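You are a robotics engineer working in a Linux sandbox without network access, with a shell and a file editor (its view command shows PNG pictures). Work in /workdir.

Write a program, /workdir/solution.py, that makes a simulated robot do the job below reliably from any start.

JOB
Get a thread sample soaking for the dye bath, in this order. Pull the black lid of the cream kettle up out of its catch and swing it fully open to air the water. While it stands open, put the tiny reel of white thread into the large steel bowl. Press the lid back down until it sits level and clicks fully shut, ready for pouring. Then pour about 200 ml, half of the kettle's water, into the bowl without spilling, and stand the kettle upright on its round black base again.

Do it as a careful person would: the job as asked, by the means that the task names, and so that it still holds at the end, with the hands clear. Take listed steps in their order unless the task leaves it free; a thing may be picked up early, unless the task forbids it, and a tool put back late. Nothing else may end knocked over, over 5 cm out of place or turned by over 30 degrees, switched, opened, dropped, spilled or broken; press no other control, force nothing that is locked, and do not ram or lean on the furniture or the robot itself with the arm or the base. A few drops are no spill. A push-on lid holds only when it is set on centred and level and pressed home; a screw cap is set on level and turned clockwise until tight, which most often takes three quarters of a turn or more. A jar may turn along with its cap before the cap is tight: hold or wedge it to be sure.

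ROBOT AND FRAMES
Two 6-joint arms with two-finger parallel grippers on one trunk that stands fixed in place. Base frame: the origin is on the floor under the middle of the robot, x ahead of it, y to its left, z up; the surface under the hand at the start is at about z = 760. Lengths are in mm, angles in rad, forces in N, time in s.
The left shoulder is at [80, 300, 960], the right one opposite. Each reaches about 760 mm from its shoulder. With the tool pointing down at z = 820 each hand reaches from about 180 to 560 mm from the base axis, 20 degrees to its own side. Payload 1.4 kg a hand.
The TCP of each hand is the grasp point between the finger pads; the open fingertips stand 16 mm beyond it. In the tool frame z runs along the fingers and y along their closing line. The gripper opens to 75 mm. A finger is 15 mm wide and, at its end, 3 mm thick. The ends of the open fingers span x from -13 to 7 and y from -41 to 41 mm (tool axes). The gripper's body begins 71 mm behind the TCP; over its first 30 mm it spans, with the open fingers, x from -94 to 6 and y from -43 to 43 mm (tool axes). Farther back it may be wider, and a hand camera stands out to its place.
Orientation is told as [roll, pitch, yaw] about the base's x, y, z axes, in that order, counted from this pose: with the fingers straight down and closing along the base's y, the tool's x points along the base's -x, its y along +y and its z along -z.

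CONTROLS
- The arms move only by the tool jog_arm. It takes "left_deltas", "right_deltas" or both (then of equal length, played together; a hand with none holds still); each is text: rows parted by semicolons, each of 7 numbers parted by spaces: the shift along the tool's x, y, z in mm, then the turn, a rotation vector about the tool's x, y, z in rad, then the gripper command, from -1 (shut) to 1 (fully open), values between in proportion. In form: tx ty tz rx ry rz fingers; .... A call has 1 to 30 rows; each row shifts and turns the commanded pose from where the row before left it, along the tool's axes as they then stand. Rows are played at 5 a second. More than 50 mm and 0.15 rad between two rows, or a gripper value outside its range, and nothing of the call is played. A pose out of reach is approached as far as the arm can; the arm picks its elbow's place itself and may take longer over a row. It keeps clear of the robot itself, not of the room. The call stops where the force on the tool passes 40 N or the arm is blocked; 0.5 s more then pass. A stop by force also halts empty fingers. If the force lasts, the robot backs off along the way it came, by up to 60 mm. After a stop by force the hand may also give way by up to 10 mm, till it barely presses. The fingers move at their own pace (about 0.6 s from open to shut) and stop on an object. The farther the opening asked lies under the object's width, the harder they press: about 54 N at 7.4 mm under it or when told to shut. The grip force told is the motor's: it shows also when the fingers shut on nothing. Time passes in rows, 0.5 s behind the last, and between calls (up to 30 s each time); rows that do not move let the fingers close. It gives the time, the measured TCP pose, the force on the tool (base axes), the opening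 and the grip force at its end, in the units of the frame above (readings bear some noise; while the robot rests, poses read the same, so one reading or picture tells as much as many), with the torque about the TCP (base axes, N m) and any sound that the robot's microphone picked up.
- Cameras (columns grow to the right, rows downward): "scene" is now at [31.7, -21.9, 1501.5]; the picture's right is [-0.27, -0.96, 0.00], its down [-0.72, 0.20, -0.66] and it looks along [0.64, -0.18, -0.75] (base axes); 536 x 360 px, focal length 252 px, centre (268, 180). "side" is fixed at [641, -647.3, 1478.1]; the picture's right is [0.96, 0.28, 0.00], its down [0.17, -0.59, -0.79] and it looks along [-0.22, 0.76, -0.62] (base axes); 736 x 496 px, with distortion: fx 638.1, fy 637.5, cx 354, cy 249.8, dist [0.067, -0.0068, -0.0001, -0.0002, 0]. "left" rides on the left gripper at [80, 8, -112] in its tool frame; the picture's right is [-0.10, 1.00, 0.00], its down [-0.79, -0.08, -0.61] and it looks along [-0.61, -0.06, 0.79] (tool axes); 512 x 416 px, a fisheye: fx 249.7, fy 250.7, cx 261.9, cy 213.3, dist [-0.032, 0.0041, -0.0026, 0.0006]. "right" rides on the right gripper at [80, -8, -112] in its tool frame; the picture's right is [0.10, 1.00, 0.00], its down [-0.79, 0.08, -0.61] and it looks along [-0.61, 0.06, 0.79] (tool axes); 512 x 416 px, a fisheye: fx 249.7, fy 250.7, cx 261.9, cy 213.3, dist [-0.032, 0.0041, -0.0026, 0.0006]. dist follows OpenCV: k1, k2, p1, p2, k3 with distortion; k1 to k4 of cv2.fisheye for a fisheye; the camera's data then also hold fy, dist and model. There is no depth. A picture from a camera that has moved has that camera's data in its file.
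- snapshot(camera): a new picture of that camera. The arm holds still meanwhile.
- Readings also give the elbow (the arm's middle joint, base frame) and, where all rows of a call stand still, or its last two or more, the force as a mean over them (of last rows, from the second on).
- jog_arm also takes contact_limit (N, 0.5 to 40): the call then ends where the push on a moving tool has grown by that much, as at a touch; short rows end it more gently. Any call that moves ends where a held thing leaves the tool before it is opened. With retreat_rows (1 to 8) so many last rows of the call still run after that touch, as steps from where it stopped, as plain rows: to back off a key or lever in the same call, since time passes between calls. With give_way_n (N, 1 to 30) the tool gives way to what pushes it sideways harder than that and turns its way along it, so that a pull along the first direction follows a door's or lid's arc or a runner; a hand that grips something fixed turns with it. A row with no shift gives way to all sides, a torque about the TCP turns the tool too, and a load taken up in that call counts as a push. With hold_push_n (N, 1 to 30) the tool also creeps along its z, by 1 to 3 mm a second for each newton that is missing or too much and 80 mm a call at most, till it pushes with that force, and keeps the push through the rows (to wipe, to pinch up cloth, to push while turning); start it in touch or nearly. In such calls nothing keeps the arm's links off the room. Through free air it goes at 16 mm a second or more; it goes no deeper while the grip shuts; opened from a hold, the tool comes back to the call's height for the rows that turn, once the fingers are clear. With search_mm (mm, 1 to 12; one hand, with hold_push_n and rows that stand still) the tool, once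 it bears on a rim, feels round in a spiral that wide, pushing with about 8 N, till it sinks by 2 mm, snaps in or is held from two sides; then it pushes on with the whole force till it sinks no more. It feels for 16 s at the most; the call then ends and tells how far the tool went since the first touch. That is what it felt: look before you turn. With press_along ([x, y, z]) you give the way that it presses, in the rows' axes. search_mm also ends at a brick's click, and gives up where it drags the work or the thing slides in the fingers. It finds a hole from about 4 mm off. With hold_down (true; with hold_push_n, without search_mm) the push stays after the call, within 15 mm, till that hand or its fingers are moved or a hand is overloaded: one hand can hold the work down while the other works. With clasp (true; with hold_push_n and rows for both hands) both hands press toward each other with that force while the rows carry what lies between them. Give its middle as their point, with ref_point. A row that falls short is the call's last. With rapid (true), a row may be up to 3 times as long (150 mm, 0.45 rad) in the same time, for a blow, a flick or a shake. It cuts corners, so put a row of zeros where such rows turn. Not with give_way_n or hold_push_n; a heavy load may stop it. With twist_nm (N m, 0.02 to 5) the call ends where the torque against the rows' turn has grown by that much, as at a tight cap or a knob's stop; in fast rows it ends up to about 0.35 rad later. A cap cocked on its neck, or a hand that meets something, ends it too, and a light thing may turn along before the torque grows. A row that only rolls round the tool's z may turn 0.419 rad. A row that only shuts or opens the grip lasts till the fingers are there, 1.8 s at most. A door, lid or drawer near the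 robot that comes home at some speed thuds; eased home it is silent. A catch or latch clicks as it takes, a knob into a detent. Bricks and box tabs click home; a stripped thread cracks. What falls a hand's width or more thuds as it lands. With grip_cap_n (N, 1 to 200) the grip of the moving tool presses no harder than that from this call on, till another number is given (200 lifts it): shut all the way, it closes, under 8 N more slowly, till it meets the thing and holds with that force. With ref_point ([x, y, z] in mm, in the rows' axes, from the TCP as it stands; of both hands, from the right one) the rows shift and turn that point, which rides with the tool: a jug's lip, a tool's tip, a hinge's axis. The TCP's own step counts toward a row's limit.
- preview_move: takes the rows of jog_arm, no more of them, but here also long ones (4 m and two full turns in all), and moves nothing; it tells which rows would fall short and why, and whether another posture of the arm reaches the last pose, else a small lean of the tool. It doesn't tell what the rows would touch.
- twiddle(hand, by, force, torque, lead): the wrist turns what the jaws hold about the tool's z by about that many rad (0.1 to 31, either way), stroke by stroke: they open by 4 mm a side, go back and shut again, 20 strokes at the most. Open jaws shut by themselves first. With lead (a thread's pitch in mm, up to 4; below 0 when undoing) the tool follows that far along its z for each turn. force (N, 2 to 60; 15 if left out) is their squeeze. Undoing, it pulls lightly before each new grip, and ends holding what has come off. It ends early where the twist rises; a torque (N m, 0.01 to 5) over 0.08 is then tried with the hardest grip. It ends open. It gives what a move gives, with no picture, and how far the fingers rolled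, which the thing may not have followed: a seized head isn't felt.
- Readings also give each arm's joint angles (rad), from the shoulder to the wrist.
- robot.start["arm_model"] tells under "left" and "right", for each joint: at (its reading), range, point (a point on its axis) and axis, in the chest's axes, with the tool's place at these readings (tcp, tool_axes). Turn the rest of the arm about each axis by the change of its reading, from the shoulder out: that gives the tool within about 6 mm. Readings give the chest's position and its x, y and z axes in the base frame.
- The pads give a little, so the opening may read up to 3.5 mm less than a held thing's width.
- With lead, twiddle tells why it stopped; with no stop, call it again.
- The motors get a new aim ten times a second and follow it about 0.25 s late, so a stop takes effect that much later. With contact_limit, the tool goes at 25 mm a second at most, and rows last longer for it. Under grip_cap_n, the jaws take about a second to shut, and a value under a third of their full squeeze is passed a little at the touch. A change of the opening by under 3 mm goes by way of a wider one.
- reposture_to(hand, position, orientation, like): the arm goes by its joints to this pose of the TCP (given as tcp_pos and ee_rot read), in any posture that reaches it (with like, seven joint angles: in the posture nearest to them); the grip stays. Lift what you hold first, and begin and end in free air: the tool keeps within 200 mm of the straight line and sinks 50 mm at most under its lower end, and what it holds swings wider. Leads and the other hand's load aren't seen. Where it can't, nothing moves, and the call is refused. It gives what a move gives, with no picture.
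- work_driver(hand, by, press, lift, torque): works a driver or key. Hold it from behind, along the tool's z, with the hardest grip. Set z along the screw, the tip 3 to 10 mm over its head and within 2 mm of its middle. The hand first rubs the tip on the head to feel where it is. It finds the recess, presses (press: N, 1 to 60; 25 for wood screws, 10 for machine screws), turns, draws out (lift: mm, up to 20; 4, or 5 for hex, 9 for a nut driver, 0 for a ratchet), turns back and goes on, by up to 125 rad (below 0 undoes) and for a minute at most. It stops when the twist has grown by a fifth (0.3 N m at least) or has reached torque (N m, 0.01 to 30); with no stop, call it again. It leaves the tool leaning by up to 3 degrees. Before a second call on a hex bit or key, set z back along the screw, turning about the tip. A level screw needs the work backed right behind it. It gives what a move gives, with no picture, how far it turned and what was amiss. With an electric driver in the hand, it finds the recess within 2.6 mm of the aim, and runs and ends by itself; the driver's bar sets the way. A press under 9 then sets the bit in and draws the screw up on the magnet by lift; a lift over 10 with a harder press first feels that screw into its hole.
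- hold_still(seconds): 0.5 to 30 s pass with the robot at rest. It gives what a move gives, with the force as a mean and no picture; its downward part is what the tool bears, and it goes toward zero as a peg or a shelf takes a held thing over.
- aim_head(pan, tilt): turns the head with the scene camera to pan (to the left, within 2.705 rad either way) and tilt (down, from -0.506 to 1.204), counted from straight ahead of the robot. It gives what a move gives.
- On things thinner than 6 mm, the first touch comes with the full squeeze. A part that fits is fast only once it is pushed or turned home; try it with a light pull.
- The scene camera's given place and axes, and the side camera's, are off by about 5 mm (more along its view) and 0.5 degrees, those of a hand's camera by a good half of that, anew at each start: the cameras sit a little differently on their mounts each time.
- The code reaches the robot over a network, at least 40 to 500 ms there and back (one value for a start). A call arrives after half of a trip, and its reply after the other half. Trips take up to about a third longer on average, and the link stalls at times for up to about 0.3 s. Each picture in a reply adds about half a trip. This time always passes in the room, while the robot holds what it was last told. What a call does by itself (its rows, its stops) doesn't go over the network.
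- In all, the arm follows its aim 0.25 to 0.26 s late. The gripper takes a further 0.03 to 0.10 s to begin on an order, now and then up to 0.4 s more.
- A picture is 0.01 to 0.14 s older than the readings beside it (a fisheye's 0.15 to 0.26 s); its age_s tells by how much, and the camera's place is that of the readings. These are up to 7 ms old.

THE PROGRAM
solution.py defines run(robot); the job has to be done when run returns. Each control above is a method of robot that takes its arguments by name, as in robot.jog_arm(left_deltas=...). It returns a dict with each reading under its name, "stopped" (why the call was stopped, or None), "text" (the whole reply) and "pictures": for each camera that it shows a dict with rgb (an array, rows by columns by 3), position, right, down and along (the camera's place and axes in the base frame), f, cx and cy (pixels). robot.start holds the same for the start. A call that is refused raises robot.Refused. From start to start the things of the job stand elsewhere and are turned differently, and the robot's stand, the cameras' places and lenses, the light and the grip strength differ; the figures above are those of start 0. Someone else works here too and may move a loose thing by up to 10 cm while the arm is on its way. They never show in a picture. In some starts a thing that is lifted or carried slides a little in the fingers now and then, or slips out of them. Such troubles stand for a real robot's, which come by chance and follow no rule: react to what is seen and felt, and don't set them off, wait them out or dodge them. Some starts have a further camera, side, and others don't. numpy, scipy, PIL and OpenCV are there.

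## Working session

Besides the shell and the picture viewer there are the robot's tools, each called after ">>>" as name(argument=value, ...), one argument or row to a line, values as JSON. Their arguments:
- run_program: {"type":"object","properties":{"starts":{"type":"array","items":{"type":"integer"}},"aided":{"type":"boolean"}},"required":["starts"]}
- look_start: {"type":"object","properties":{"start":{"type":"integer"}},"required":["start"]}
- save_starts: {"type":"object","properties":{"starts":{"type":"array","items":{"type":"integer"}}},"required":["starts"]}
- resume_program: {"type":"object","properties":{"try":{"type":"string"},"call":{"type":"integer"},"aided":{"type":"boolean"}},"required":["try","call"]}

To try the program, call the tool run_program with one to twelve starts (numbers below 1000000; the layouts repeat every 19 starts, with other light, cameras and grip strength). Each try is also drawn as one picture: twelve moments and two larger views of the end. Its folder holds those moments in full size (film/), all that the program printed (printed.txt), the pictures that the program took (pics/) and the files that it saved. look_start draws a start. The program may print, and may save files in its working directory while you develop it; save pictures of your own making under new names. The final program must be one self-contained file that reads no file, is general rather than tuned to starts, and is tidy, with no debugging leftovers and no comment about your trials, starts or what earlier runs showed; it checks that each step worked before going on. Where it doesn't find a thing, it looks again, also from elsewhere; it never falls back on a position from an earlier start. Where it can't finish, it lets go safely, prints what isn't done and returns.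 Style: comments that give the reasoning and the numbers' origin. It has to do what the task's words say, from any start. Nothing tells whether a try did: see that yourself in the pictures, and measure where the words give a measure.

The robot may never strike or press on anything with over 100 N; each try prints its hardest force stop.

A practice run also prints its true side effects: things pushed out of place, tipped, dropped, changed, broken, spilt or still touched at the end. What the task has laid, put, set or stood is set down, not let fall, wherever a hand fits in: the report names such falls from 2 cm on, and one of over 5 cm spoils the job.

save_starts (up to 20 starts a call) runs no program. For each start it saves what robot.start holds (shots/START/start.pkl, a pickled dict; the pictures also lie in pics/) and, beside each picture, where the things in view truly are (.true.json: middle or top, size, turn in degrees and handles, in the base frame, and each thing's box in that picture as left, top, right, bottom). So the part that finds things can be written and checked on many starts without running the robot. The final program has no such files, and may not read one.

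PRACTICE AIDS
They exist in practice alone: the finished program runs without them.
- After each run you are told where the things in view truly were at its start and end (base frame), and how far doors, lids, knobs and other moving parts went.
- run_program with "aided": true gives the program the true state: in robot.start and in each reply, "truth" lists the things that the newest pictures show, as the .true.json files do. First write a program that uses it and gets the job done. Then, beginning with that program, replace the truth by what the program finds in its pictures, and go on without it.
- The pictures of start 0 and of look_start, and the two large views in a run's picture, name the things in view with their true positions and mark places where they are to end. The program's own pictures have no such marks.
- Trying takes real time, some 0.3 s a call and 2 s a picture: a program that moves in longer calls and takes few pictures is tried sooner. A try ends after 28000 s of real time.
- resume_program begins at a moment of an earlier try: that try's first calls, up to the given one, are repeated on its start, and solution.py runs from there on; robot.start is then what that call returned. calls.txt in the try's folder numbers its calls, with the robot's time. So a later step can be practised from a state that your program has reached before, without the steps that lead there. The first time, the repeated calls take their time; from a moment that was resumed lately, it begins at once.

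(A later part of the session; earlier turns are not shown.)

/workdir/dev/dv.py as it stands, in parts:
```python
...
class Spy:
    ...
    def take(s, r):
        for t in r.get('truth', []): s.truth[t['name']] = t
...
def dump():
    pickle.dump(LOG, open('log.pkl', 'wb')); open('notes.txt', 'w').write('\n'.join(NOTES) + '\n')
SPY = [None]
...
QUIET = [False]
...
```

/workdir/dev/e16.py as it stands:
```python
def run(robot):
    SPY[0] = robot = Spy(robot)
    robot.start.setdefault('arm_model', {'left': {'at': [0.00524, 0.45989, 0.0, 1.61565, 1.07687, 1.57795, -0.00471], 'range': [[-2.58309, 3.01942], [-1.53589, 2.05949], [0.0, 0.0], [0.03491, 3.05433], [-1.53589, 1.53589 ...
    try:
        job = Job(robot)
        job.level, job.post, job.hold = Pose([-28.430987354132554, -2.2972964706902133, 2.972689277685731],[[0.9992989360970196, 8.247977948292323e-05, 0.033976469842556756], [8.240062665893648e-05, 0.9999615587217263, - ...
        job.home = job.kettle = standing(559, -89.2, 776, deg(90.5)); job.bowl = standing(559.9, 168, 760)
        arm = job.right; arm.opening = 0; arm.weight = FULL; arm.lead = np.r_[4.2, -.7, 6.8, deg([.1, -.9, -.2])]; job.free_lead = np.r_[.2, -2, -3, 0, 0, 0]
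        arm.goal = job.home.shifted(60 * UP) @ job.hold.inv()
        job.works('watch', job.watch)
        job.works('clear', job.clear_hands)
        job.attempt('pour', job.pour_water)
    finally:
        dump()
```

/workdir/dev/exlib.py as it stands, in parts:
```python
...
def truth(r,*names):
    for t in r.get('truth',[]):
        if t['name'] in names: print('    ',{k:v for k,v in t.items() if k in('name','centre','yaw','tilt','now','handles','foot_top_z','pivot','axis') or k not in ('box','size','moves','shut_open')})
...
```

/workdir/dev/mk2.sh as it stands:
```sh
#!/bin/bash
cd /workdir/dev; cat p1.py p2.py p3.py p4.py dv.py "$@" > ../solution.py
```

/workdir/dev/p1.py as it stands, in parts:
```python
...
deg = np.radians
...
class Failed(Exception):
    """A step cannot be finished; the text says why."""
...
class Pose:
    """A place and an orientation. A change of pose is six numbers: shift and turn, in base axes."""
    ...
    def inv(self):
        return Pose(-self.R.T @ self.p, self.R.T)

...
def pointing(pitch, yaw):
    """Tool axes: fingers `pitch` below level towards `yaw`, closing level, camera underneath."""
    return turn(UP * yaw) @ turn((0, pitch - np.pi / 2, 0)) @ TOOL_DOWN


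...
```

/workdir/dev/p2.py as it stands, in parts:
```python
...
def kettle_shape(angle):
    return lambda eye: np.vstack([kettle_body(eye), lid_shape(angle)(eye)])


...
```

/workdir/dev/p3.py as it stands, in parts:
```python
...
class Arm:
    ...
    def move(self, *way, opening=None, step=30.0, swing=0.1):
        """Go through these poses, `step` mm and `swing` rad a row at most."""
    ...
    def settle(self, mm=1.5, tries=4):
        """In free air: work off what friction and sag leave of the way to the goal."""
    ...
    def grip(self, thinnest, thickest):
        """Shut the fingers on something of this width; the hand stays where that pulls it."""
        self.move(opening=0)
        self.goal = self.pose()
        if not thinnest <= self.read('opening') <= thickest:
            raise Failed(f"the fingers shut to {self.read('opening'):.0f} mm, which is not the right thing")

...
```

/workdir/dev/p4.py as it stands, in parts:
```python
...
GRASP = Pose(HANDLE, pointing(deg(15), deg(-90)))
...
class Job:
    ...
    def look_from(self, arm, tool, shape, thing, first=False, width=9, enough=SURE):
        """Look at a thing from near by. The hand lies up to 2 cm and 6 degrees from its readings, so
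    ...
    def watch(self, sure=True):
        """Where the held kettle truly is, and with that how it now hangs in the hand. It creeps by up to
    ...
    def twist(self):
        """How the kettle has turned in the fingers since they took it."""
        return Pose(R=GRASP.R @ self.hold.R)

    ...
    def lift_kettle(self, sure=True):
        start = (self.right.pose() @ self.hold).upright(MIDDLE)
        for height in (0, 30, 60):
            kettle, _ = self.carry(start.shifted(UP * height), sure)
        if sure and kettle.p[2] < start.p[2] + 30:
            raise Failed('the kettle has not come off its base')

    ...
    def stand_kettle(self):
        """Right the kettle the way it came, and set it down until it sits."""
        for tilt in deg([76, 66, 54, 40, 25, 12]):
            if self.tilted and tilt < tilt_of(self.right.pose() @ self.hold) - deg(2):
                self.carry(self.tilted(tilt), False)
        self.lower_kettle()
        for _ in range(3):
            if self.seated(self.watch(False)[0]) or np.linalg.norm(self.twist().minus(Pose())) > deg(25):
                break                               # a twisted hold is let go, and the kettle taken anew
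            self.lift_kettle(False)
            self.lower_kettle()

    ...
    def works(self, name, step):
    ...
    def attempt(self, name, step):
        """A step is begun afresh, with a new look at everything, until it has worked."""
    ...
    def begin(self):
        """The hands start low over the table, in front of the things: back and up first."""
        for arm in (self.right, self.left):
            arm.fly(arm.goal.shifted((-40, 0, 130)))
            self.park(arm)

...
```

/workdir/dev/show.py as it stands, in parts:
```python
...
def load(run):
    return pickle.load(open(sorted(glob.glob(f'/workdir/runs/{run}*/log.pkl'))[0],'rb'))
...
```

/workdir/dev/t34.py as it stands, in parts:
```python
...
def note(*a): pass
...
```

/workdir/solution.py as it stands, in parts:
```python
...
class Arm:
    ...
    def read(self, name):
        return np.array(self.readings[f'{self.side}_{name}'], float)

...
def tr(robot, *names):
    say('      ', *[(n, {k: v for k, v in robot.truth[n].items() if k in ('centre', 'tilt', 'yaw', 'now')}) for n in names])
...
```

```bash
cd /workdir/dev; grep -v -E 'fit #' ../runs/032_start1003/notes.txt | cut -c1-180 | head -56
```

```text
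#1 t=195 watch 0.81 true [574.7 -92.7 820.4] tilt 3.57 lean 14.8 | fit-true [-5.2  3.7 -0. ] [-0.1  0.6  0.8] | err [ -6.7  -4.1 -11.4] [-1.3  1.1 -0.2] op 21.7 lead [ 4.2 -0.7  6.
#3 t=200 watch 0.80 true [574.8 -92.5 819.5] tilt 3.54 lean 14.8 | fit-true [-6.   3.4 -0. ] [-0.2  0.8  0.7] | err [ -6.4  -4.1 -10.7] [-1.3  1.  -0.3] op 21.7 lead [ 4.2 -0.7  6.
#3 t=200 TROUBLE watch the kettle has slid in the fingers
#5 t=203 watch 0.84 true [555.  -92.6 843.1] tilt 0.79 lean 5.5 | fit-true [-2.6  0.  -3.2] [-0.2  0.9  0.2] | err [0.4 3.4 0.5] [ 0.4 -0.9  0.6] op 21.8 lead [-0.3 -3.6 -0.7] [-0.
#7 t=206 watch 0.84 true [556.3 -95.6 857. ] tilt 1.12 lean 4.9 | fit-true [ 1.   1.2 -1.2] [-0.2 -0.4 -0.1] | err [-1.8  1.3 12.1] [ 0.6 -0.7 -0.2] op 21.7 lead [-0.1 -1.2 -0.3] [
#9 t=209 watch 0.83 true [553.4 -94.9 838.8] tilt 0.91 lean 7.2 | fit-true [-3.3  1.5 -1.2] [-0.1  0.5  0.9] | err [ 3.5  1.5 -2.9] [ 0.4 -0.  -0.4] op 21.7 lead [-1.3 -0.2  8.2] [
#11 t=212 watch 0.79 true [559.1 -92.6 814.2] tilt 0.73 lean 7.4 | fit-true [-2.3  0.5 -0.7] [-0.3  0.2  0.5] | err [1.3 0.8 2.3] [ 0.5 -0.8  0.4] op 21.7 lead [1.1 0.8 6.1] [ 0.2 
#13 t=216 watch 0.82 true [566.1 -89.  813.7] tilt 0.40 lean 8.7 | fit-true [-0.8  0.1  0.3] [-0.2 -0.2  0.5] | err [-1.6  0.3 -7.2] [-0.1  1.7  0.2] op 21.7 lead [2.  1.4 7.8] [ 0
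#15 t=219 watch 0.81 true [562.  -88.5 809.3] tilt 0.21 lean 10.0 | fit-true [-2.3  0.6 -0.4] [-0.3  0.1  0.4] | err [-0.5 -1.  -0.7] [-0.1  0.3 -0.2] op 21.7 lead [0.8 1.6 2.7] [ 
#17 t=222 watch 0.82 true [561.7 -89.1 802.5] tilt 0.54 lean 10.3 | fit-true [-2.4  0.8 -0.5] [-0.2  0.1  0.7] | err [-0.5 -0.4 -2.9] [-0.1 -0.   0.1] op 21.7 lead [0.5 0.9 2.2] [ 
#19 t=226 watch 0.82 true [560.7 -89.3 791. ] tilt 0.47 lean 10.9 | fit-true [-2.4  0.2  0.1] [-0.5 -0.1  0.4] | err [ 0.3 -0.8  1.4] [ 0.1 -0.6  0.2] op 21.7 lead [0.2 0.6 0.1] [ 
#21 t=228 watch 0.79 true [559.4 -88.1 779.8] tilt -0.65 lean 2.9 | fit-true [-3.4  1.3 -0.8] [0.5 1.4 0.2] | err [-0.7  1.2  4.7] [ 1.8 -0.  -0.5] op 21.7 lead [ 0.2 -2.  -3. ] [0
#21 t=228 off [-2.1  2.8  3. ] [ 1.1  4.2 -1.5]
#23 t=232 watch 0.84 true [559.5 -87.7 782.2] tilt -1.05 lean 4.7 | fit-true [-2.  -0.3 -0.5] [-0.6 -0.   0.5] | err [ 3.  -2.3  0.9] [-1.5  0.8  0.1] op 21.6 lead [-0.3 -1.1  0.3]
#25 t=235 watch 0.80 true [563.2 -91.8 806.2] tilt -0.43 lean 4.2 | fit-true [-2.9  0.9 -0.1] [-0.3  0.2  0.3] | err [-1.1  2.2  6.8] [-0.4 -1.3  0.3] op 21.6 lead [ 1.8 -2.7  0.9]
#27 t=237 watch 0.80 true [558.7 -94.  839.4] tilt -0.05 lean 3.2 | fit-true [-0.6  0.2 -1.2] [-0.4 -0.2  0.4] | err [-4.3  2.2 -0.4] [-0.4 -0.6  0.4] op 21.7 lead [ 1.  -1.2  5.7]
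#29 t=240 watch 0.81 true [557.6 -91.1 838.9] tilt 0.06 lean 3.5 | fit-true [-1.9  1.  -1.8] [0.3 0.5 0.3] | err [-1.3  0.3  0.8] [ 0.4 -0.1 -0.4] op 21.6 lead [-2.   0.4  5.4] [-0
#31 t=243 watch 0.85 true [553.  -93.7 864.6] tilt 0.84 lean 2.1 | fit-true [ 0.6  1.3 -1.2] [ 0.  -0.4  0.3] | err [-1.4  1.6  2.6] [ 0.1 -0.6  0.3] op 21.5 lead [-2.9  0.6  6. ] 
#33 t=247 watch 0.85 true [550.9 -90.8 844.4] tilt 0.17 lean 6.5 | fit-true [-1.9  0.  -1.4] [-0.4  0.2  0.7] | err [ 5.9 -1.1 -8.9] [ 0.2  0.9 -0.5] op 21.5 lead [-3.9  1.7  7.8] 
#35 t=251 watch 0.83 true [558.8 -91.6 819.8] tilt 0.06 lean 10.0 | fit-true [-2.6  0.5 -0.6] [-0.4  0.   0.6] | err [3.2 0.8 0.3] [0.5 0.2 0.2] op 21.5 lead [0.3 0.9 1.6] [ 0.2 -0
#37 t=254 watch 0.82 true [558.5 -90.2 804.5] tilt -0.12 lean 11.2 | fit-true [-2.6 -0.1 -0.4] [-0.5  0.2  0.1] | err [2.2 0.1 3.9] [ 0.4 -1.1  0.5] op 21.5 lead [2.5 1.4 1.8] [ 0.
#39 t=257 watch 0.83 true [562.7 -87.9 807.1] tilt -0.48 lean 10.6 | fit-true [-2.6  0.5 -0.8] [-0.1  0.2  0.5] | err [-1.   0.1  2.4] [-0.2 -0.5  0.3] op 21.5 lead [4.  1.5 4.5] [
#41 t=261 watch 0.84 true [562.9 -87.1 801.3] tilt -0.67 lean 10.6 | fit-true [-1.9 -0.5 -0.8] [-0.3  0.   0.6] | err [-2.4 -1.  -0.7] [-0.3 -0.3  0.2] op 21.5 lead [3.3 1.6 6.2] [
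#43 t=264 watch 0.81 true [563.8 -86.4 796.7] tilt -0.77 lean 9.8 | fit-true [-2.4 -0.2 -0.5] [-0.4  0.1  0.6] | err [-3.1 -2.4 -4. ] [-0.4  0.4 -0.6] op 21.5 lead [1.7 0.8 5.7] [ 
#45 t=268 watch 0.80 true [565.6 -87.4 792.9] tilt -0.74 lean 9.2 | fit-true [-2.6  0.4 -0.4] [-0.1  0.1  0.6] | err [-2.7 -1.5 -5. ] [-0.4  1.  -0.4] op 21.5 lead [-0.5 -0.9  2.9]
#47 t=271 watch 0.83 true [560.6 -87.3 780.5] tilt -1.25 lean 3.1 | fit-true [-3.   0.8 -1.2] [ 0.1  0.9 -0. ] | err [-0.1  2.6  9.2] [ 2.2 -0.6 -0.7] op 21.3 lead [ 0.2 -2.  -3. ]
#47 t=271 off [-0.4  3.1  3.3] [ 1.3  4.  -0.4]
#49 t=274 watch 0.82 true [564.8 -85.6 781.8] tilt -1.77 lean 4.1 | fit-true [-2.4 -0.4 -0.5] [-0.5  0.   0.3] | err [ 3.7 -3.1  2.9] [-1.5  0.7  0.3] op 21.3 lead [ 0.1 -0.2  3.5]
#51 t=278 watch 0.78 true [566.7 -87.7 808.7] tilt -1.33 lean 3.9 | fit-true [-2.6 -0.  -0.6] [-0.6  0.2  0.2] | err [-1.8  0.8  5.6] [-0.6 -1.5  0.6] op 21.4 lead [ 2.8 -2.4  5.5]
#53 t=280 watch 0.79 true [565.4 -91.2 843.1] tilt -0.17 lean 1.7 | fit-true [ 4.2  2.5 -0. ] [ 0.1 -1.6 -1.2] | err [-6.2  0.7 -3.9] [-0.4  0.2 -0. ] op 21.4 lead [ 1.5 -1.8  9.4]
#55 t=284 watch 0.82 true [546.5 -93.3 829. ] tilt 0.07 lean 3.9 | fit-true [-1.3 -0.2 -1.2] [-0.5  0.1  0.4] | err [1.1 1.1 7.7] [ 0.  -1.6  0. ] op 21.4 lead [-2.9 -1.3  6.7] [-0
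#57 t=286 watch 0.85 true [558.  -95.3 869.5] tilt -0.14 lean 0.2 | fit-true [ 2.   0.  -1.9] [-0.2 -0.5 -0.7] | err [-1.2  3.2 -2.6] [0.3 0.7 0.2] op 21.4 lead [-2.1 -0.6 12.1] [-
#59 t=290 watch 0.86 true [551.3 -90.2 846.1] tilt -0.26 lean 5.4 | fit-true [-1.7  0.2 -1.7] [-0.2  0.3  0.5] | err [  4.   -1.5 -11.1] [ 0.3  1.3 -0.6] op 21.4 lead [-3.   1.7 10
#61 t=293 watch 0.80 true [557.2 -92.6 814. ] tilt -0.03 lean 6.9 | fit-true [-3.  -0.7 -1.4] [-0.8  0.2  0.2] | err [1.9 0.4 2. ] [ 0.8 -1.1  0. ] op 21.4 lead [-0.2  0.7  2.6] [ 
#63 t=296 watch 0.81 true [560.5 -86.6 807.3] tilt -1.11 lean 8.9 | fit-true [-3.7  1.1  0.3] [-0.6 -0.1  0.6] | err [ 1.1 -1.  -1.4] [0.1 0.6 0.1] op 21.4 lead [1.1 1.  3.9] [ 0.7
#65 t=300 watch 0.82 true [561.8 -87.2 807.6] tilt -1.56 lean 9.1 | fit-true [-3.8  1.6  0.4] [-0.4 -0.   0.2] | err [ 1.2 -2.4 -0.4] [-0.3  0.3  0.2] op 21.4 lead [1.9 0.3 2.9] [ 
#67 t=303 watch 0.82 true [560.2 -91.2 795.1] tilt -1.62 lean 10.2 | fit-true [-3.1 -0.4 -0.5] [-0.4  0.3  0.2] | err [1.7 0.9 3.4] [-0.5 -0.9  0.1] op 21.8 lead [ 2.8 -1.4  2.7] [
#69 t=306 watch 0.82 true [562.9 -91.9 789.5] tilt -1.40 lean 9.7 | fit-true [-4.2  0.5  0. ] [-0.5  0.3  0.5] | err [-0.3  1.6  2.4] [-0.3 -0.7  0.2] op 21.8 lead [ 3.9 -0.8  5. ]
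#71 t=309 watch 0.80 true [565.1 -91.2 779.8] tilt -2.00 lean 2.2 | fit-true [-5.2  2.3 -0.8] [ 0.5  1.4 -0.1] | err [-1.5  4.1  7.1] [ 1.8 -0.  -0.4] op 21.5 lead [ 0.2 -2.  -3. ]
#71 t=309 off [2.1 1.  2.9] [ 2.5  3.6 -2.9]
#73 t=313 watch 0.82 true [565.8 -91.1 780.8] tilt -1.78 lean 3.4 | fit-true [-2.1 -0.3 -1. ] [-0.5 -0.1  0.4] | err [ 3.3 -3.5  1.8] [-1.5  0.6 -0.2] op 21.4 lead [-0.8  0.9  2. ]
#75 t=316 watch 0.80 true [573.7 -97.4 814.5] tilt -0.89 lean 0.1 | fit-true [-1.3  0.  -0.1] [-0.7 -0.2  0.1] | err [-4.5  2.3 -4.9] [-0.5  0.4  0.5] op 21.4 lead [ 1.4 -1.6  3.3]
#77 t=319 watch 0.79 true [564.8 -95.5 832.6] tilt -0.17 lean 1.4 | fit-true [-1.8 -0.3 -1.2] [-0.6 -0.   0.7] | err [0.9 1.5 5.8] [ 0.4 -1.4  0.2] op 21.4 lead [-1.7  0.  -0.1] [-
#79 t=322 watch 0.83 true [557.5 -88.  833. ] tilt -0.48 lean 1.4 | fit-true [-1.6 -0.9 -1.4] [-0.7  0.   0.3] | err [-0.4 -0.3  4.6] [ 0.1 -1.3  0.3] op 21.4 lead [-1.1  1.1  3.9]
#81 t=325 watch 0.83 true [555.  -86.1 860.3] tilt -0.48 lean 0.6 | fit-true [-2.  -0.1 -1.8] [-0.6  0.1  0.6] | err [ 1.7 -2.   7.1] [ 0.  -0.6 -0.3] op 21.4 lead [-1.3  0.9  7.1]
#83 t=329 watch 0.81 true [553.2 -88.5 845.6] tilt -0.01 lean 0.8 | fit-true [ 0.8  0.1 -1.2] [-0.4 -0.4  0.2] | err [ -4.8  -3.1 -18.6] [-0.2  1.8 -0.6] op 21.5 lead [-0.1 -0.5 12
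#85 t=332 watch 0.84 true [552.2 -95.4 810.4] tilt -0.93 lean 5.6 | fit-true [-1.9 -0.4 -0.8] [-0.6 -0.   0.4] | err [4.9 2.9 2.4] [ 0.4 -0.1  0.2] op 21.5 lead [-3.5 -2.7 -0.9] [ 
#87 t=335 watch 0.81 true [553.9 -95.4 796.4] tilt -0.85 lean 6.5 | fit-true [-3.   0.3 -0.4] [-0.6 -0.   0.4] | err [4.4 3.6 5.6] [ 0.5 -1.5  0.3] op 21.5 lead [-0.1 -0.6  0.7] [ 
#89 t=338 watch 0.81 true [561.5 -90.8 798.6] tilt -1.05 lean 5.5 | fit-true [-2.5 -1.  -0.8] [-0.8 -0.1  0.3] | err [-0.4  0.6  2.2] [ 0.3 -0.4  0.3] op 21.5 lead [3.  1.9 4.6] [ 
#91 t=341 watch 0.83 true [561.5 -89.8 791.6] tilt -1.05 lean 5.5 | fit-true [-1.9 -0.8 -0.7] [-0.5 -0.1  0.4] | err [-1.5  0.   0.6] [ 0.4 -0.2  0.2] op 21.5 lead [2.7 2.3 6.2] [ 
#93 t=345 watch 0.82 true [563.  -84.7 791.7] tilt -1.84 lean 6.1 | fit-true [-2.6 -0.6 -0.6] [-0.5  0.   0.2] | err [-1.2 -2.4 -3.9] [-0.3  1.4 -0.2] op 21.5 lead [1.6 2.3 6.6] [ 
#95 t=348 watch 0.80 true [561.9 -84.3 790. ] tilt -2.11 lean 6.5 | fit-true [-2.7 -0.3 -0.3] [-0.6  0.1  0.3] | err [-0.4 -3.3 -6.3] [-0.5  1.  -0.3] op 21.5 lead [0.8 0.6 3.9] [ 
#102 t=363 survey 0.90 0.86 <[555.7 -86.  785.2] [ 0.   0.3 90.9]> <[561.2 168.8 769.6] [ 0.1 -0.6 -0. ]>
#105 t=377 levelled 0.83 <[556.1 -86.8 775.7] [ 0.1  0.5 91.5]> <[560.  165.8 759.6] [-0.4  0.1 -0. ]>
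#117 t=396 watch 0.86 true [559.3 -87.9 776. ] tilt 0.03 lean -0.1 | fit-true [-3.2 -1.  -0.3] [-0.5 -0.   0.1] | err [-0.3 -0.6 -0.4] [ 0.7  0.1 -0.3] op 21.4 lead [ 0.6 -1.3 -3.9
#119 t=399 watch 0.84 true [559.2 -86.4 777. ] tilt -0.90 lean 0.1 | fit-true [-2.6 -1.6  0. ] [-0.9 -0.3 -0. ] | err [-2.3 -1.4 -5.3] [-0.9  0.9  0.1] op 21.4 lead [ 0.4 -1.7 -4.2
```

```bash
cd /workdir/dev; sed -i 's/np.linalg.norm(self.twist().minus(Pose())) > deg(25)/np.linalg.norm(self.twist().minus(Pose())) > deg(10)/' p4.py
python3 - <<'E'
s=open('/workdir/dev/e16.py').read()
s=s.replace("        job.attempt('pour', job.pour_water)\n","        tr(robot,'kettle','kettle base') if 'kettle base' in robot.truth else None\n        job.works('survey', job.survey)\n")
open('/workdir/dev/e17.py','w').write(s)
E
./mk2.sh e17.py; diff <(head -c 20000 ../runs/030_start1003/solution.py) <(head -c 20000 ../runs/031_start1003/solution.py) && echo same; sed -n 96,104p ../runs/031_start1003/calls.txt; sed -n 96,104p ../runs/032_start1003/calls.txt
```

```text
same
96 187.8 s reposture_to
97 188.1 s snapshot
98 188.0 s reposture_to
99 188.2 s snapshot
100 192.4 s hold_still
101 192.9 s snapshot
102 196.0 s hold_still
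103 196.3 s snapshot
104 198.9 s reposture_to
96 185.7 s reposture_to
97 185.9 s snapshot
98 188.0 s reposture_to
99 188.2 s snapshot
100 191.8 s hold_still
101 192.1 s snapshot
102 195.3 s hold_still
103 195.6 s snapshot
104 199.9 s hold_still
```

>>> resume_program(
  try="026_start1003",
  call=98,
  aided=true,
)

```text
start 1003: the program ran to its end; ended at 238 s after 31 calls; force stops 0; side effects: none; picture: runs/033_start1003/film.png
truly, at the start (base frame, mm): kettle lid middle [561.0, -93.0, 975.0], turned to -0.0 degrees (shut 0.0, open 82.0); thread spool middle [342.0, 359.0, 781.0], turned -43.0 degrees; dye bowl middle [561.0, 171.0, 822.0], turned -100.0 degrees; kettle middle [560.0, -121.0, 874.0], turned -90.0 degrees; kettle plug middle [540.0, -330.0, 781.0], turned -90.0 degrees; kettle switch middle [463.0, -145.0, 798.0], turned to 0.0 degrees (shut 0.0, open 14.0); kettle base cord middle [569.0, -218.0, 769.0]; kettle base middle [560.0, -90.0, 771.0], turned -90.0 degrees; ball winder crank middle [660.0, -570.0, 823.0], turned to 0.0 degrees (shut 0.0, open 360.0); ball winder core middle [740.0, -130.0, 807.0], turned -90.0 degrees; ball winder core middle [800.0, -210.0, 807.0], turned -90.0 degrees
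truly, at the end (base frame, mm): kettle lid middle [563.0, -92.0, 975.0], turned to -0.0 degrees (shut 0.0, open 82.0); thread spool middle [587.0, 173.0, 778.0], turned 137.0 degrees; dye bowl middle [561.0, 171.0, 822.0], turned -100.0 degrees; kettle middle [561.0, -120.0, 874.0], turned -93.0 degrees; kettle plug middle [540.0, -330.0, 781.0], turned -90.0 degrees; ball winder crank middle [660.0, -570.0, 823.0], turned to 0.0 degrees (shut 0.0, open 360.0); kettle switch middle [463.0, -138.0, 798.0], turned to 0.0 degrees (shut 0.0, open 14.0); kettle base cord middle [569.0, -218.0, 769.0]; taut yarn hank middle [676.0, 650.0, 813.0], turned -90.0 degrees
truly, parts that move: kettle lid turns from 0 (shut) to 82 (open) degrees: -0 at the start, -0 to -0 on the way, -0 at the end; kettle switch turns from 0 (shut) to 14 (open) degrees: 0 at the start, 0 to 0 on the way, 0 at the end; ball winder crank turns from 0 (shut) to 360 (open) degrees: 0 at the start, 0 to 0 on the way, 0 at the end; ball winder chuck turns from 0 (shut) to 360 (open) degrees: 0 at the start, 0 to 0 on the way, 0 at the end; spool winder run key slides from 0 (shut) to 2 (open) mm: -0 at the start, -0 to -0 on the way, -0 at the end
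watch: the kettle has slid in the fingers
```

```bash
cd /workdir/dev; grep -v -E 'fit #' ../runs/033_start1003/notes.txt | cut -c1-150 | head -24
```

```text
#1 t=188 watch 0.81 true [568.8 -86.2 830.1] tilt 1.57 lean 16.3 | fit-true [-11.8 -38.2 -17.6] [-14.2  -2.3  11.4] | err [-12.6  -2.5 -25.3] [-2.1  4
#3 t=192 watch 0.81 true [574.7 -92.5 821.5] tilt 3.54 lean 14.9 | fit-true [-5.3  3.6 -0.3] [-0.3  0.6  1.1] | err [ -7.   -4.1 -12.2] [-1.4  1.2 -0.
#5 t=196 watch 0.81 true [574.7 -92.7 820.4] tilt 3.57 lean 14.8 | fit-true [-5.3  3.6 -0.1] [-0.1  0.6  0.7] | err [ -6.8  -4.1 -11.7] [-1.3  1.1 -0.
#5 t=196 TROUBLE watch the kettle has slid in the fingers
#7 t=198 watch 0.83 true [554.  -93.7 840.7] tilt 0.76 lean 5.8 | fit-true [-2.   1.2 -1.5] [0.1 0.4 0.4] | err [0.5 3.9 1.4] [ 0.3 -0.9  0.5] op 21.8
#9 t=201 watch 0.83 true [558.  -98.  857.4] tilt 0.91 lean 4.9 | fit-true [ 1.2  1.1 -0.9] [-0.4 -0.6 -0.5] | err [-1.   3.6 12.2] [ 0.5 -1.   0.4] o
#11 t=204 watch 0.84 true [553.9 -92.2 840.8] tilt 0.94 lean 6.8 | fit-true [-2.4  1.6 -1.2] [0.  0.4 0.7] | err [ 2.5 -0.4 -5.7] [ 0.5  0.5 -0.5] op 
#13 t=206 watch 0.80 true [560.4 -91.6 817.1] tilt 0.78 lean 6.8 | fit-true [-2.4  0.5 -0.7] [-0.4  0.2  0.5] | err [-0.4 -0.  -0.9] [ 0.4 -0.3 -0.1] 
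#15 t=209 watch 0.81 true [560.3 -89.9 809. ] tilt 0.69 lean 9.3 | fit-true [-2.1  0.  -0.9] [-0.5  0.2  0.5] | err [ 2.3 -0.7 -2. ] [ 0.3  0.7 -0.2] 
#17 t=212 watch 0.82 true [561.3 -88.9 809.9] tilt 0.33 lean 9.5 | fit-true [-2.4  0.6 -0.3] [-0.5 -0.1  0.6] | err [ 1.1 -0.2 -1.8] [-0.   0.6 -0.3] 
#19 t=215 watch 0.82 true [560.  -91.  795.4] tilt 0.76 lean 10.9 | fit-true [-3.7  1.3 -0.5] [-0.1  0.4  0.7] | err [ 1.2 -0.   3.7] [ 0.2 -0.7  0.5]
#21 t=217 watch 0.82 true [562.3 -89.6 790.2] tilt 0.41 lean 10.8 | fit-true [-2.2 -0.4 -0.9] [-0.4  0.2  0.4] | err [-0.4  0.3  2.2] [ 0.1 -0.9  0.4]
#23 t=220 watch 0.82 true [564.6 -88.1 779.3] tilt -0.63 lean 2.6 | fit-true [-4.   0.9 -0.9] [0.2 1.2 0.1] | err [-2.3  1.6  4.3] [ 2.   0.2 -0.4] op
#25 t=223 watch 0.79 true [564.7 -87.9 779.2] tilt -0.87 lean 2.5 | fit-true [-2.1 -0.3 -0.9] [-0.6  0.3  0.4] | err [-1.3  1.6  4.8] [ 1.9  0.1 -0.5]
#25 t=223 off [4.4 1.2 2.3] [ 0.3  2.8 -2.7]
       ('kettle', {'centre': [561.0, -120.0, 874.0], 'yaw': -93.0, 'tilt': 0}) ('kettle base', {'centre': [560.0, -90.0, 771.0], 'yaw': -90.0, 'tilt':
#31 t=237 survey 0.90 0.86 <[558.3 -89.  787. ] [-0.1  0.2 86.3]> <[561.2 168.8 769.6] [ 0.1 -0.6 -0. ]>
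```

```bash
cd /workdir/dev; cat > e18.py <<'E'

def run(robot):
    global GRASP
    SPY[0] = robot = Spy(robot)
    QUIET[0] = True
    try:
        job = Job(robot); job.begin()
        good = GRASP; take = job.take_kettle; n = [0]
        tw = deg(40) if robot.start['time_s'] is not None and int(abs(robot.truth['kettle']['centre'][0]) + 20) // 50 % 2 else deg(-35)
        def bad():
            global GRASP
            n[0] += 1
            if n[0] > 1: return take()
            arm, kettle = job.right, job.kettle
            arm.opening = 55
            g = Pose((-119, 0, 148), pointing(deg(15), deg(-90) + tw))
            for back in (120, 45):
                kettle, _ = job.look_from(arm, kettle @ g.back(back), kettle_shape(0), kettle, back > 100)
            arm.move(kettle @ g.back(-4), step=10); arm.settle(); arm.grip(10, 40)
            job.hold, job.free_lead = arm.goal.inv() @ job.kettle, arm.lead.copy()
            arm.move(); job.watch()
            job.lift_kettle(False)
            note('TWIST', np.degrees(tw), job.twist())
            raise Failed('test')
        job.take_kettle = bad
        job.poured = False
        job.pour = lambda: setattr(job, 'poured', True)
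        print(job.attempt('pour', job.pour_water))
    finally:
        dump()
E
./mk2.sh e18.py; python3 - <<'E'
import json,glob
for s in range(19):
    T={t['name']:t for t in json.load(open(glob.glob(f'/workdir/shots/{s}/pics/*scene.true.json')[0]))} if isinstance(json.load(open(glob.glob(f'/workdir/shots/{s}/pics/*scene.true.json')[0])),list) else None
    if T is None:
        d=json.load(open(glob.glob(f'/workdir/shots/{s}/pics/*scene.true.json')[0])); T={t['name']:t for t in (d['things'] if 'things' in d else d['truth'])}
    print(s,[T.get(n,{}).get('centre') for n in ('kettle','dye bowl','thread spool')])
E
```

```text
0 [[560.0, -171.0, 874.0], [580.0, 120.0, 822.0], [393.0, 220.0, 781.0]]
1 [[610.0, -121.0, 874.0], [667.0, 194.0, 822.0], [449.0, 92.0, 781.0]]
2 [[610.0, -171.0, 874.0], [645.0, 112.0, 822.0], [461.0, 237.0, 781.0]]
3 [[610.0, -171.0, 874.0], [654.0, 111.0, 822.0], [394.0, 193.0, 781.0]]
4 [[560.0, -121.0, 874.0], [593.0, 196.0, 822.0], [416.0, 174.0, 781.0]]
5 [[510.0, -121.0, 874.0], [514.0, 181.0, 822.0], [373.0, 356.0, 781.0]]
6 [[560.0, -221.0, 874.0], [603.0, 82.0, 822.0], [413.0, 156.0, 781.0]]
7 [[610.0, -171.0, 874.0], [637.0, 129.0, 822.0], [454.0, 37.0, 781.0]]
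8 [[610.0, -171.0, 874.0], [630.0, 120.0, 822.0], [418.0, 323.0, 781.0]]
9 [[560.0, -171.0, 874.0], [580.0, 120.0, 822.0], [412.0, 257.0, 781.0]]
10 [[560.0, -171.0, 874.0], [571.0, 110.0, 822.0], [387.0, 154.0, 781.0]]
11 [[560.0, -171.0, 874.0], [580.0, 120.0, 822.0], [405.0, 132.0, 781.0]]
12 [[560.0, -171.0, 874.0], [590.0, 125.0, 822.0], [412.0, 253.0, 781.0]]
13 [[560.0, -171.0, 874.0], [571.0, 143.0, 822.0], [390.0, 99.0, 781.0]]
14 [[610.0, -121.0, 874.0], [630.0, 170.0, 822.0], [439.0, 192.0, 781.0]]
15 [[560.0, -121.0, 874.0], [561.0, 171.0, 822.0], [342.0, 359.0, 781.0]]
16 [[610.0, -171.0, 874.0], [640.0, 106.0, 822.0], [399.0, 265.0, 781.0]]
17 [[510.0, -171.0, 874.0], [520.0, 107.0, 822.0], [352.0, 285.0, 781.0]]
18 [[610.0, -171.0, 874.0], [638.0, 132.0, 822.0], [412.0, 168.0, 781.0]]
```

```bash
cd /workdir/dev; sed -i 's/^        tw = .*/        tw = deg(40)/' e18.py; ./mk2.sh e18.py
```

```text
(no output)
```

>>> run_program(
  starts=[1,17],
  aided=true,
)

```text
start 1: the program ran to its end; ended at 63 s after 45 calls; force stops 0; side effects: kettle tipped; kettle is still touched; picture: runs/034_start1/film.png
truly, at the start (base frame, mm): kettle lid middle [611.0, -93.0, 975.0], turned to -0.0 degrees (shut 0.0, open 82.0); thread spool middle [449.0, 92.0, 781.0], turned 157.0 degrees; dye bowl middle [667.0, 194.0, 822.0], turned 6.0 degrees; kettle middle [610.0, -121.0, 874.0], turned -90.0 degrees; kettle switch middle [513.0, -145.0, 798.0], turned to 0.0 degrees (shut 0.0, open 14.0); kettle plug middle [590.0, -330.0, 781.0], turned -90.0 degrees; kettle base cord middle [619.0, -218.0, 769.0]; kettle base middle [610.0, -90.0, 771.0], turned -90.0 degrees; ball winder crank middle [710.0, -570.0, 823.0], turned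 to 0.0 degrees (shut 0.0, open 360.0); ball winder core middle [790.0, -130.0, 807.0], turned -90.0 degrees
truly, at the end (base frame, mm): kettle lid middle [723.0, -56.0, 973.0], turned to -0.0 degrees (shut 0.0, open 82.0); thread spool middle [449.0, 92.0, 781.0], turned 157.0 degrees; dye bowl middle [667.0, 194.0, 822.0], turned 6.0 degrees; kettle middle [662.0, -127.0, 926.0], turned -108.0 degrees; kettle base top [610.0, -90.0, 777.0], turned 0.0 degrees; kettle switch middle [537.0, -132.0, 916.0], turned to -0.0 degrees (shut 0.0, open 14.0); kettle base cord middle [619.0, -218.0, 769.0]; ball winder core middle [790.0, -130.0, 807.0], turned -90.0 degrees; kettle base middle [610.0, -90.0, 771.0], turned -90.0 degrees; kettle plug middle [590.0, -330.0, 781.0], turned -90.0 degrees; ball winder core middle [850.0, -210.0, 807.0], turned -90.0 degrees; empty spool middle [850.0, 10.0, 811.0], turned -90.0 degrees; full spool middle [920.0, -60.0, 811.0], turned -90.0 degrees; empty spool middle [870.0, 90.0, 811.0], turned -90.0 degrees; spool winder run key middle [1050.0, -180.0, 824.0], slid to -0.0 (shut 0.0, open 2.0); counter zero key middle [1050.0, -115.0, 824.0], slid to -0.0 (shut 0.0, open 2.0)
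truly, parts that move: kettle lid turns from 0 (shut) to 82 (open) degrees: -0 at the start, -0 to -0 on the way, -0 at the end; kettle switch turns from 0 (shut) to 14 (open) degrees: 0 at the start, 0 to 0 on the way, -0 at the end; ball winder crank turns from 0 (shut) to 360 (open) degrees: 0 at the start, 0 to 0 on the way, 0 at the end; ball winder chuck turns from 0 (shut) to 360 (open) degrees: 0 at the start, 0 to 0 on the way, 0 at the end; spool winder run key slides from 0 (shut) to 2 (open) mm: -0 at the start, -0 to -0 on the way, -0 at the end; counter zero key slides from 0 (shut) to 2 (open) mm: -0 at the start, -0 to -0 on the way, -0 at the end
pour: test
clear the hands: it found no way there; nothing moved
clear the hands: it found no way there; nothing moved
clear the hands: it found no way there; nothing moved
False

start 17: the program ran to its end; ended at 266 s after 98 calls; force stops 0; side effects: kettle tipped; dye bowl tipped; spilled 20 ml or g; dye bowl was pushed out of place; something was spilt; picture: runs/034_start17/film.png
truly, at the start (base frame, mm): kettle lid middle [511.0, -143.0, 975.0], turned to -0.0 degrees (shut 0.0, open 82.0); thread spool middle [352.0, 285.0, 781.0], turned -145.0 degrees; dye bowl middle [520.0, 107.0, 822.0], turned -84.0 degrees; kettle middle [510.0, -171.0, 874.0], turned -90.0 degrees; kettle switch middle [413.0, -195.0, 798.0], turned to 0.0 degrees (shut 0.0, open 14.0); kettle plug middle [490.0, -380.0, 781.0], turned -90.0 degrees; kettle base cord middle [519.0, -268.0, 769.0]; kettle base middle [510.0, -140.0, 771.0], turned -90.0 degrees; ball winder core middle [690.0, -180.0, 807.0], turned -90.0 degrees; ball winder core middle [750.0, -260.0, 807.0], turned -90.0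 degrees; taut yarn hank middle [626.0, 600.0, 813.0], turned -90.0 degrees; ball winder crank middle [610.0, -620.0, 823.0], turned to 0.0 degrees (shut 0.0, open 360.0); empty spool middle [750.0, -40.0, 811.0], turned -90.0 degrees; ball winder chuck middle [760.0, -548.0, 811.0], turned to 0.0 degrees (shut 0.0, open 360.0)
truly, at the end (base frame, mm): kettle lid middle [628.0, 94.0, 849.0], turned to -0.0 degrees (shut 0.0, open 82.0); thread spool middle [352.0, 285.0, 781.0], turned -145.0 degrees; dye bowl middle [569.0, 152.0, 855.0], turned -98.0 degrees; kettle middle [664.0, -4.0, 852.0], turned 4.0 degrees; kettle base top [510.0, -140.0, 777.0], turned 0.0 degrees; kettle plug middle [490.0, -380.0, 781.0], turned -90.0 degrees; kettle base cord middle [519.0, -268.0, 769.0]; ball winder crank middle [610.0, -620.0, 823.0], turned to 0.0 degrees (shut 0.0, open 360.0); taut yarn hank middle [626.0, 600.0, 813.0], turned -90.0 degrees; kettle base middle [510.0, -140.0, 771.0], turned -90.0 degrees
truly, parts that move: kettle lid turns from 0 (shut) to 82 (open) degrees: -0 at the start, -0 to -0 on the way, -0 at the end; kettle switch turns from 0 (shut) to 14 (open) degrees: 0 at the start, 0 to 0 on the way, -0 at the end; ball winder crank turns from 0 (shut) to 360 (open) degrees: 0 at the start, 0 to 0 on the way, 0 at the end; ball winder chuck turns from 0 (shut) to 360 (open) degrees: 0 at the start, 0 to 0 on the way, 0 at the end; counter zero key slides from 0 (shut) to 2 (open) mm: -0 at the start, -0 to -0 on the way, -0 at the end; spool winder run key slides from 0 (shut) to 2 (open) mm: -0 at the start, -0 to -0 on the way, -0 at the end
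pour: test
clear the hands: a pose is out of reach
pour: the kettle or the bowl is not to be seen
pour: the kettle or the bowl is not to be seen
pour: the kettle or the bowl is not to be seen
pour: the kettle or the bowl is not to be seen
pour: the kettle or the bowl is not to be seen
False
```

```bash
cd /workdir/dev; for s in 1 17; do grep -v -E 'fit #' ../runs/034_start$s/notes.txt | cut -c1-190 | sed -n 3,34p; echo; done
```

```text
#22 t=33 watch 0.92 true [610.1 -89.8 776. ] tilt 0.03 lean -0.0 | fit-true [  7.1 -12.4  -0.5] [-1.6 -0.1 -0.1] | err [ 0.   0.5 -0.1] [ 0.1  0.4 -0.1] op 22.9 lead [-0.6  1.3  1. ] [ 0.2 -
#24 t=35 watch 0.87 true [ 597.  -104.2  786.1] tilt 6.41 lean 4.5 | fit-true [  7.2 -12.3   0.1] [-1.8 -0.4 -0.4] | err [ -8.8  -3.8 -30.1] [-0.4  5.8 -0.5] op 22.9 lead [-0.6  1.7  0.9] [ 
#26 t=38 watch 0.87 true [ 596.7 -104.4  786.2] tilt 6.46 lean 4.6 | fit-true [  7.1 -12.4   0.1] [-1.9 -0.1 -0.5] | err [ -8.8  -3.9 -30.2] [-0.3  5.8 -0.5] op 22.8 lead [-0.6  1.7  0.9] [ 
#28 t=39 watch 0.93 true [ 557.6 -121.5  798.2] tilt 9.06 lean 15.1 | fit-true [ 4.9 -8.7 -0.6] [-0.2  0.9 -0.7] | err [ 5.   2.  -8.7] [1.  1.6 1.1] op 23.2 lead [ -6.7  -1.  -20.3] [ 0.1  
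#30 t=43 watch 0.94 true [ 557.8 -121.5  798. ] tilt 9.07 lean 15.0 | fit-true [  6.2 -11.    0.2] [-1.3  0.2 -0.2] | err [ 5.3  1.8 -8.3] [0.9 1.6 1.1] op 22.9 lead [ -6.7  -1.  -20.3] [ 0.
#32 t=45 watch 0.87 true [ 603.3 -114.2  816.9] tilt 13.61 lean 20.7 | fit-true [11.3 -4.1  3.7] [ 0.7 -4.1  2.6] | err [12.   6.3 17. ] [-0.2 -3.5  1.5] op 23.7 lead [ -3.    0.2 -25. ] [0.
#34 t=48 watch 0.84 true [ 602.  -119.2  813.1] tilt 19.95 lean 23.4 | fit-true [ 4.5 -8.4  1.1] [-1.3 -0.3  0.5] | err [12.4  3.5 16.4] [-1.9 -4.1  1. ] op 22.8 lead [ -3.    0.2 -25. ] [0.
#36 t=50 watch 0.85 true [ 602.4 -119.5  813.1] tilt 20.04 lean 23.3 | fit-true [ 3.9 -8.7  1.1] [-1.5  0.1  0.2] | err [12.2  3.3 16.1] [-1.9 -4.1  1. ] op 22.8 lead [ -3.    0.2 -25. ] [0.
#36 t=50 TWIST 40.00 <[0. 0. 0.] [ 42.2  32.  -36.7]>
#36 t=50 TROUBLE pour test
#38 t=54 watch 0.84 true [ 611.2 -138.4  844. ] tilt 41.48 lean 18.5 | fit-true [7.9 6.8 2.5] [ 4.5 -1.1  1.3] | err [-1.9 -4.5  8.1] [-0.4 -2.6  0.2] op 23.0 lead [  5.5   2.6 -13.7] [-0.6 
#40 t=57 watch 0.80 true [ 616.3 -157.1  838.7] tilt 46.83 lean 14.1 | fit-true [ 1.8 -6.6  1.8] [-0.7  0.8 -0.2] | err [-1.9 -1.7 10. ] [-1.  -3.2  0.1] op 22.3 lead [  5.5   2.6 -13.7] [-0
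#42 t=60 watch 0.81 true [ 616.2 -157.2  838.7] tilt 46.75 lean 14.2 | fit-true [ 3.2 -8.7  2.2] [-1.4  0.5 -0.3] | err [-2.  -1.5  9.9] [-1.  -3.2  0.2] op 22.3 lead [  5.5   2.6 -13.7] [-0
#42 t=60 TROUBLE clear the hands it found no way there; nothing moved
#42 t=60 TROUBLE clear the hands it found no way there; nothing moved
#42 t=60 TROUBLE clear the hands it found no way there; nothing moved

#17 t=32 watch 0.81 true [ 511.2 -139.4  776.1] tilt -0.06 lean -0.0 | fit-true [-11.3   8.5   0.2] [-0.7  0.2 -0.5] | err [ 0.  -0.2  0.3] [ 0.8  0.7 -0.5] op 24.8 lead [2.1 0.6 0.7] [-0.1 
#19 t=34 watch 0.78 true [ 501.2 -146.1  784.4] tilt 4.39 lean 4.8 | fit-true [-10.3   8.    1. ] [-0.9 -0.4 -0.2] | err [ -4.3  -6.8 -20. ] [-2.4  2.5 -1.4] op 24.3 lead [2.1 0.5 0.9] [ 0.4
#21 t=37 watch 0.77 true [ 501.2 -146.6  784.5] tilt 4.70 lean 4.9 | fit-true [-11.4   8.7   0.8] [-0.6 -0.2 -0.6] | err [ -4.5  -6.8 -20.2] [-2.4  2.6 -1.3] op 24.3 lead [2.1 0.5 0.9] [ 0.4
#23 t=40 watch 0.67 true [ 483.6 -180.1  798.5] tilt 14.32 lean 10.9 | fit-true [-23.8  20.4  -1.5] [ 4.2  4.4 -3.1] | err [ -1.3   1.4 -14.3] [0.5 1.1 0.5] op 24.3 lead [ -1.   -4.3 -13.2] 
#25 t=44 watch 0.69 true [ 483.6 -180.1  798.5] tilt 14.32 lean 10.9 | fit-true [-21.9  17.5  -1. ] [ 2.9  3.9 -2.8] | err [ -1.2   1.3 -14.1] [0.5 1.1 0.4] op 24.6 lead [ -1.   -4.3 -13.2] 
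#27 t=47 watch 0.80 true [ 468.2 -221.5  824.6] tilt 37.27 lean 20.2 | fit-true [-13.7  10.9   1.8] [-0.4  0.4 -0.4] | err [ 4.8  6.  16.5] [-0.8 -4.   2.7] op 23.7 lead [ -1.9  -3.4 -23.1] 
#29 t=55 watch 0.80 true [ 468.8 -222.3  824.5] tilt 37.55 lean 19.5 | fit-true [-14.2  11.1   2.3] [-0.5  0.5 -0.6] | err [ 5.3  5.4 16.3] [-0.8 -4.   2.4] op 23.6 lead [ -1.9  -3.4 -23.1] 
#29 t=55 TWIST 40.00 <[0. 0. 0.] [ 41.9  47.8 -39.3]>
#29 t=55 TROUBLE pour test
#31 t=58 watch 0.70 true [ 539.7 -133.6  863.1] tilt 42.26 lean 13.1 | fit-true [-17.   11.4   1.1] [ 0.3  0.4 -1.6] | err [ 2.6 -1.  11. ] [-0.3 -3.3  0.1] op 23.5 lead [  1.8   0.3 -11.7] 
#33 t=62 watch 0.70 true [ 540.2 -134.4  862.7] tilt 42.45 lean 12.9 | fit-true [-16.1   9.2   0.3] [-0.1  0.5 -1.2] | err [ 3.5 -0.9 14.3] [-0.2 -4.4 -0.2] op 23.2 lead [  1.8   0.3 -11.7] 
#35 t=66 watch 0.72 true [ 525.3 -129.6  908.7] tilt 43.75 lean 10.3 | fit-true [-12.1   7.3   0.2] [-1.1 -0.5 -0.5] | err [-6.9  2.2 11.4] [ 0.9 -1.4  0.7] op 23.2 lead [ 4.3 -0.3 -1.7] [-1
#37 t=69 watch 0.70 true [ 520.2 -128.7  891.2] tilt 45.09 lean 8.1 | fit-true [-11.8  12.8  -0.2] [ 0.6 -0.3 -0.7] | err [-2.4  0.3 -9.9] [ 0.1  1.4 -0.7] op 23.2 lead [-0.5  1.3  6.3] [-1.
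#39 t=72 watch 0.68 true [ 518.3 -135.9  872.7] tilt 47.88 lean 7.7 | fit-true [-12.2   7.4   0.8] [-0.6  0.  -0.4] | err [ 2.4  1.7 -9.6] [ 0.3  2.  -0.8] op 23.2 lead [-2.2  1.5 -0.7] [-1.
#41 t=75 watch 0.70 true [ 521.6 -116.9  855. ] tilt 46.51 lean 8.1 | fit-true [-12.1   6.2   1.2] [-0.9 -0.  -0.5] | err [-0.8  1.8 -5.1] [0.1 1.5 0.6] op 23.1 lead [-0.6  2.7 -7.4] [-0.8 -
#43 t=78 watch 0.68 true [ 520.3 -115.6  853.2] tilt 46.29 lean 8.5 | fit-true [-12.2   6.4   1.7] [-1.  -0.1 -0.6] | err [-0.2  3.8 -3.1] [0.  1.  0.5] op 23.1 lead [ -1.1   4.  -11. ] [-0.
#45 t=81 watch 0.71 true [ 518.  -112.3  844.6] tilt 46.30 lean 9.3 | fit-true [-10.8   5.8   1.6] [-1.1 -0.3 -0.4] | err [-0.6  0.2 -3.2] [0.1 0.3 0.4] op 23.1 lead [ -1.3   6.6 -13.1] [-0.
#47 t=84 watch 0.70 true [ 518.8 -109.5  834. ] tilt 45.81 lean 9.2 | fit-true [-11.7   6.3   1.7] [-1.  -0.2 -0.4] | err [-1.5 -0.4 -0.7] [-0.3  0.5  0.3] op 23.1 lead [ -1.7   6.7 -15.3] [
#49 t=87 watch 0.75 true [531.7 -98.4 843.2] tilt 57.01 lean 8.4 | fit-true [-11.4   5.6   1.7] [-0.8 -0.2 -0.5] | err [-0.2  0.8 -8.3] [-1.1  3.1 -1.1] op 23.2 lead [ -2.7   6.4 -15.9] [-0.
#49 t=87 TROUBLE clear the hands a pose is out of reach
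#55 t=102 survey 0.71 0.43 <[814.1 474.6 764. ] [   0.    -0.5 -145.1]> <[ 882.5 -127.4  757.3] [-0.1  0.2 -0.1]>
#57 t=109 survey 0.65 0.46 <[816.8 471.4 765.1] [   0.3   -0.5 -146.6]> <[ 647.5 -459.4  763.3] [ 0.1 -0.4  0.2]>
#59 t=118 survey 0.59 0.43 <[650.8 536.1 778.8] [   0.1    0.2 -108.9]> <[ 886.2 -123.9  760.2] [ 0. -0.  0.]>
#62 t=130 survey 0.50 0.53 <[ 504.  -134.5  776.7] [ -0.    0.  162.1]> <[899.1 -91.7 772.9] [-0.6 -0.8 -0.4]>
#62 t=130 TROUBLE pour the kettle or the bowl is not to be seen
#64 t=137 survey 0.50 0.43 <[647.4 -23.7 777.7] [   0.2    0.  -176.4]> <[ 883.1 -126.8  756.9] [-0.   0.2 -0.1]>
#66 t=145 survey 0.52 0.44 <[ 667.4 -411.8  777.8] [   0.1    0.  -170.7]> <[ 887.9 -132.8  756.1] [0.  0.2 0. ]>
#68 t=154 survey 0.60 0.50 <[650.2 540.  780.3] [   0.1    0.3 -121.4]> <[638.9 323.4 762.4] [ 0.2 -0.1  0.1]>
#71 t=166 survey 0.52 0.49 <[ 501.  -134.6  777.5] [ -0.    0.  162.1]> <[899.8 -92.4 771.5] [-0.5 -0.7 -0.1]>
#71 t=166 TROUBLE pour the kettle or the bowl is not to be seen
#73 t=172 survey 0.50 0.44 <[648.7 -25.2 776.7] [  -0.2    0.1 -174. ]> <[ 881.5 -126.9  757.5] [-0.   0.1 -0.1]>
#75 t=179 survey 0.66 0.43 <[818.4 474.6 761.7] [   0.2   -0.6 -147.4]> <[ 888.7 -133.   755.8] [0.1 0.2 0. ]>
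```

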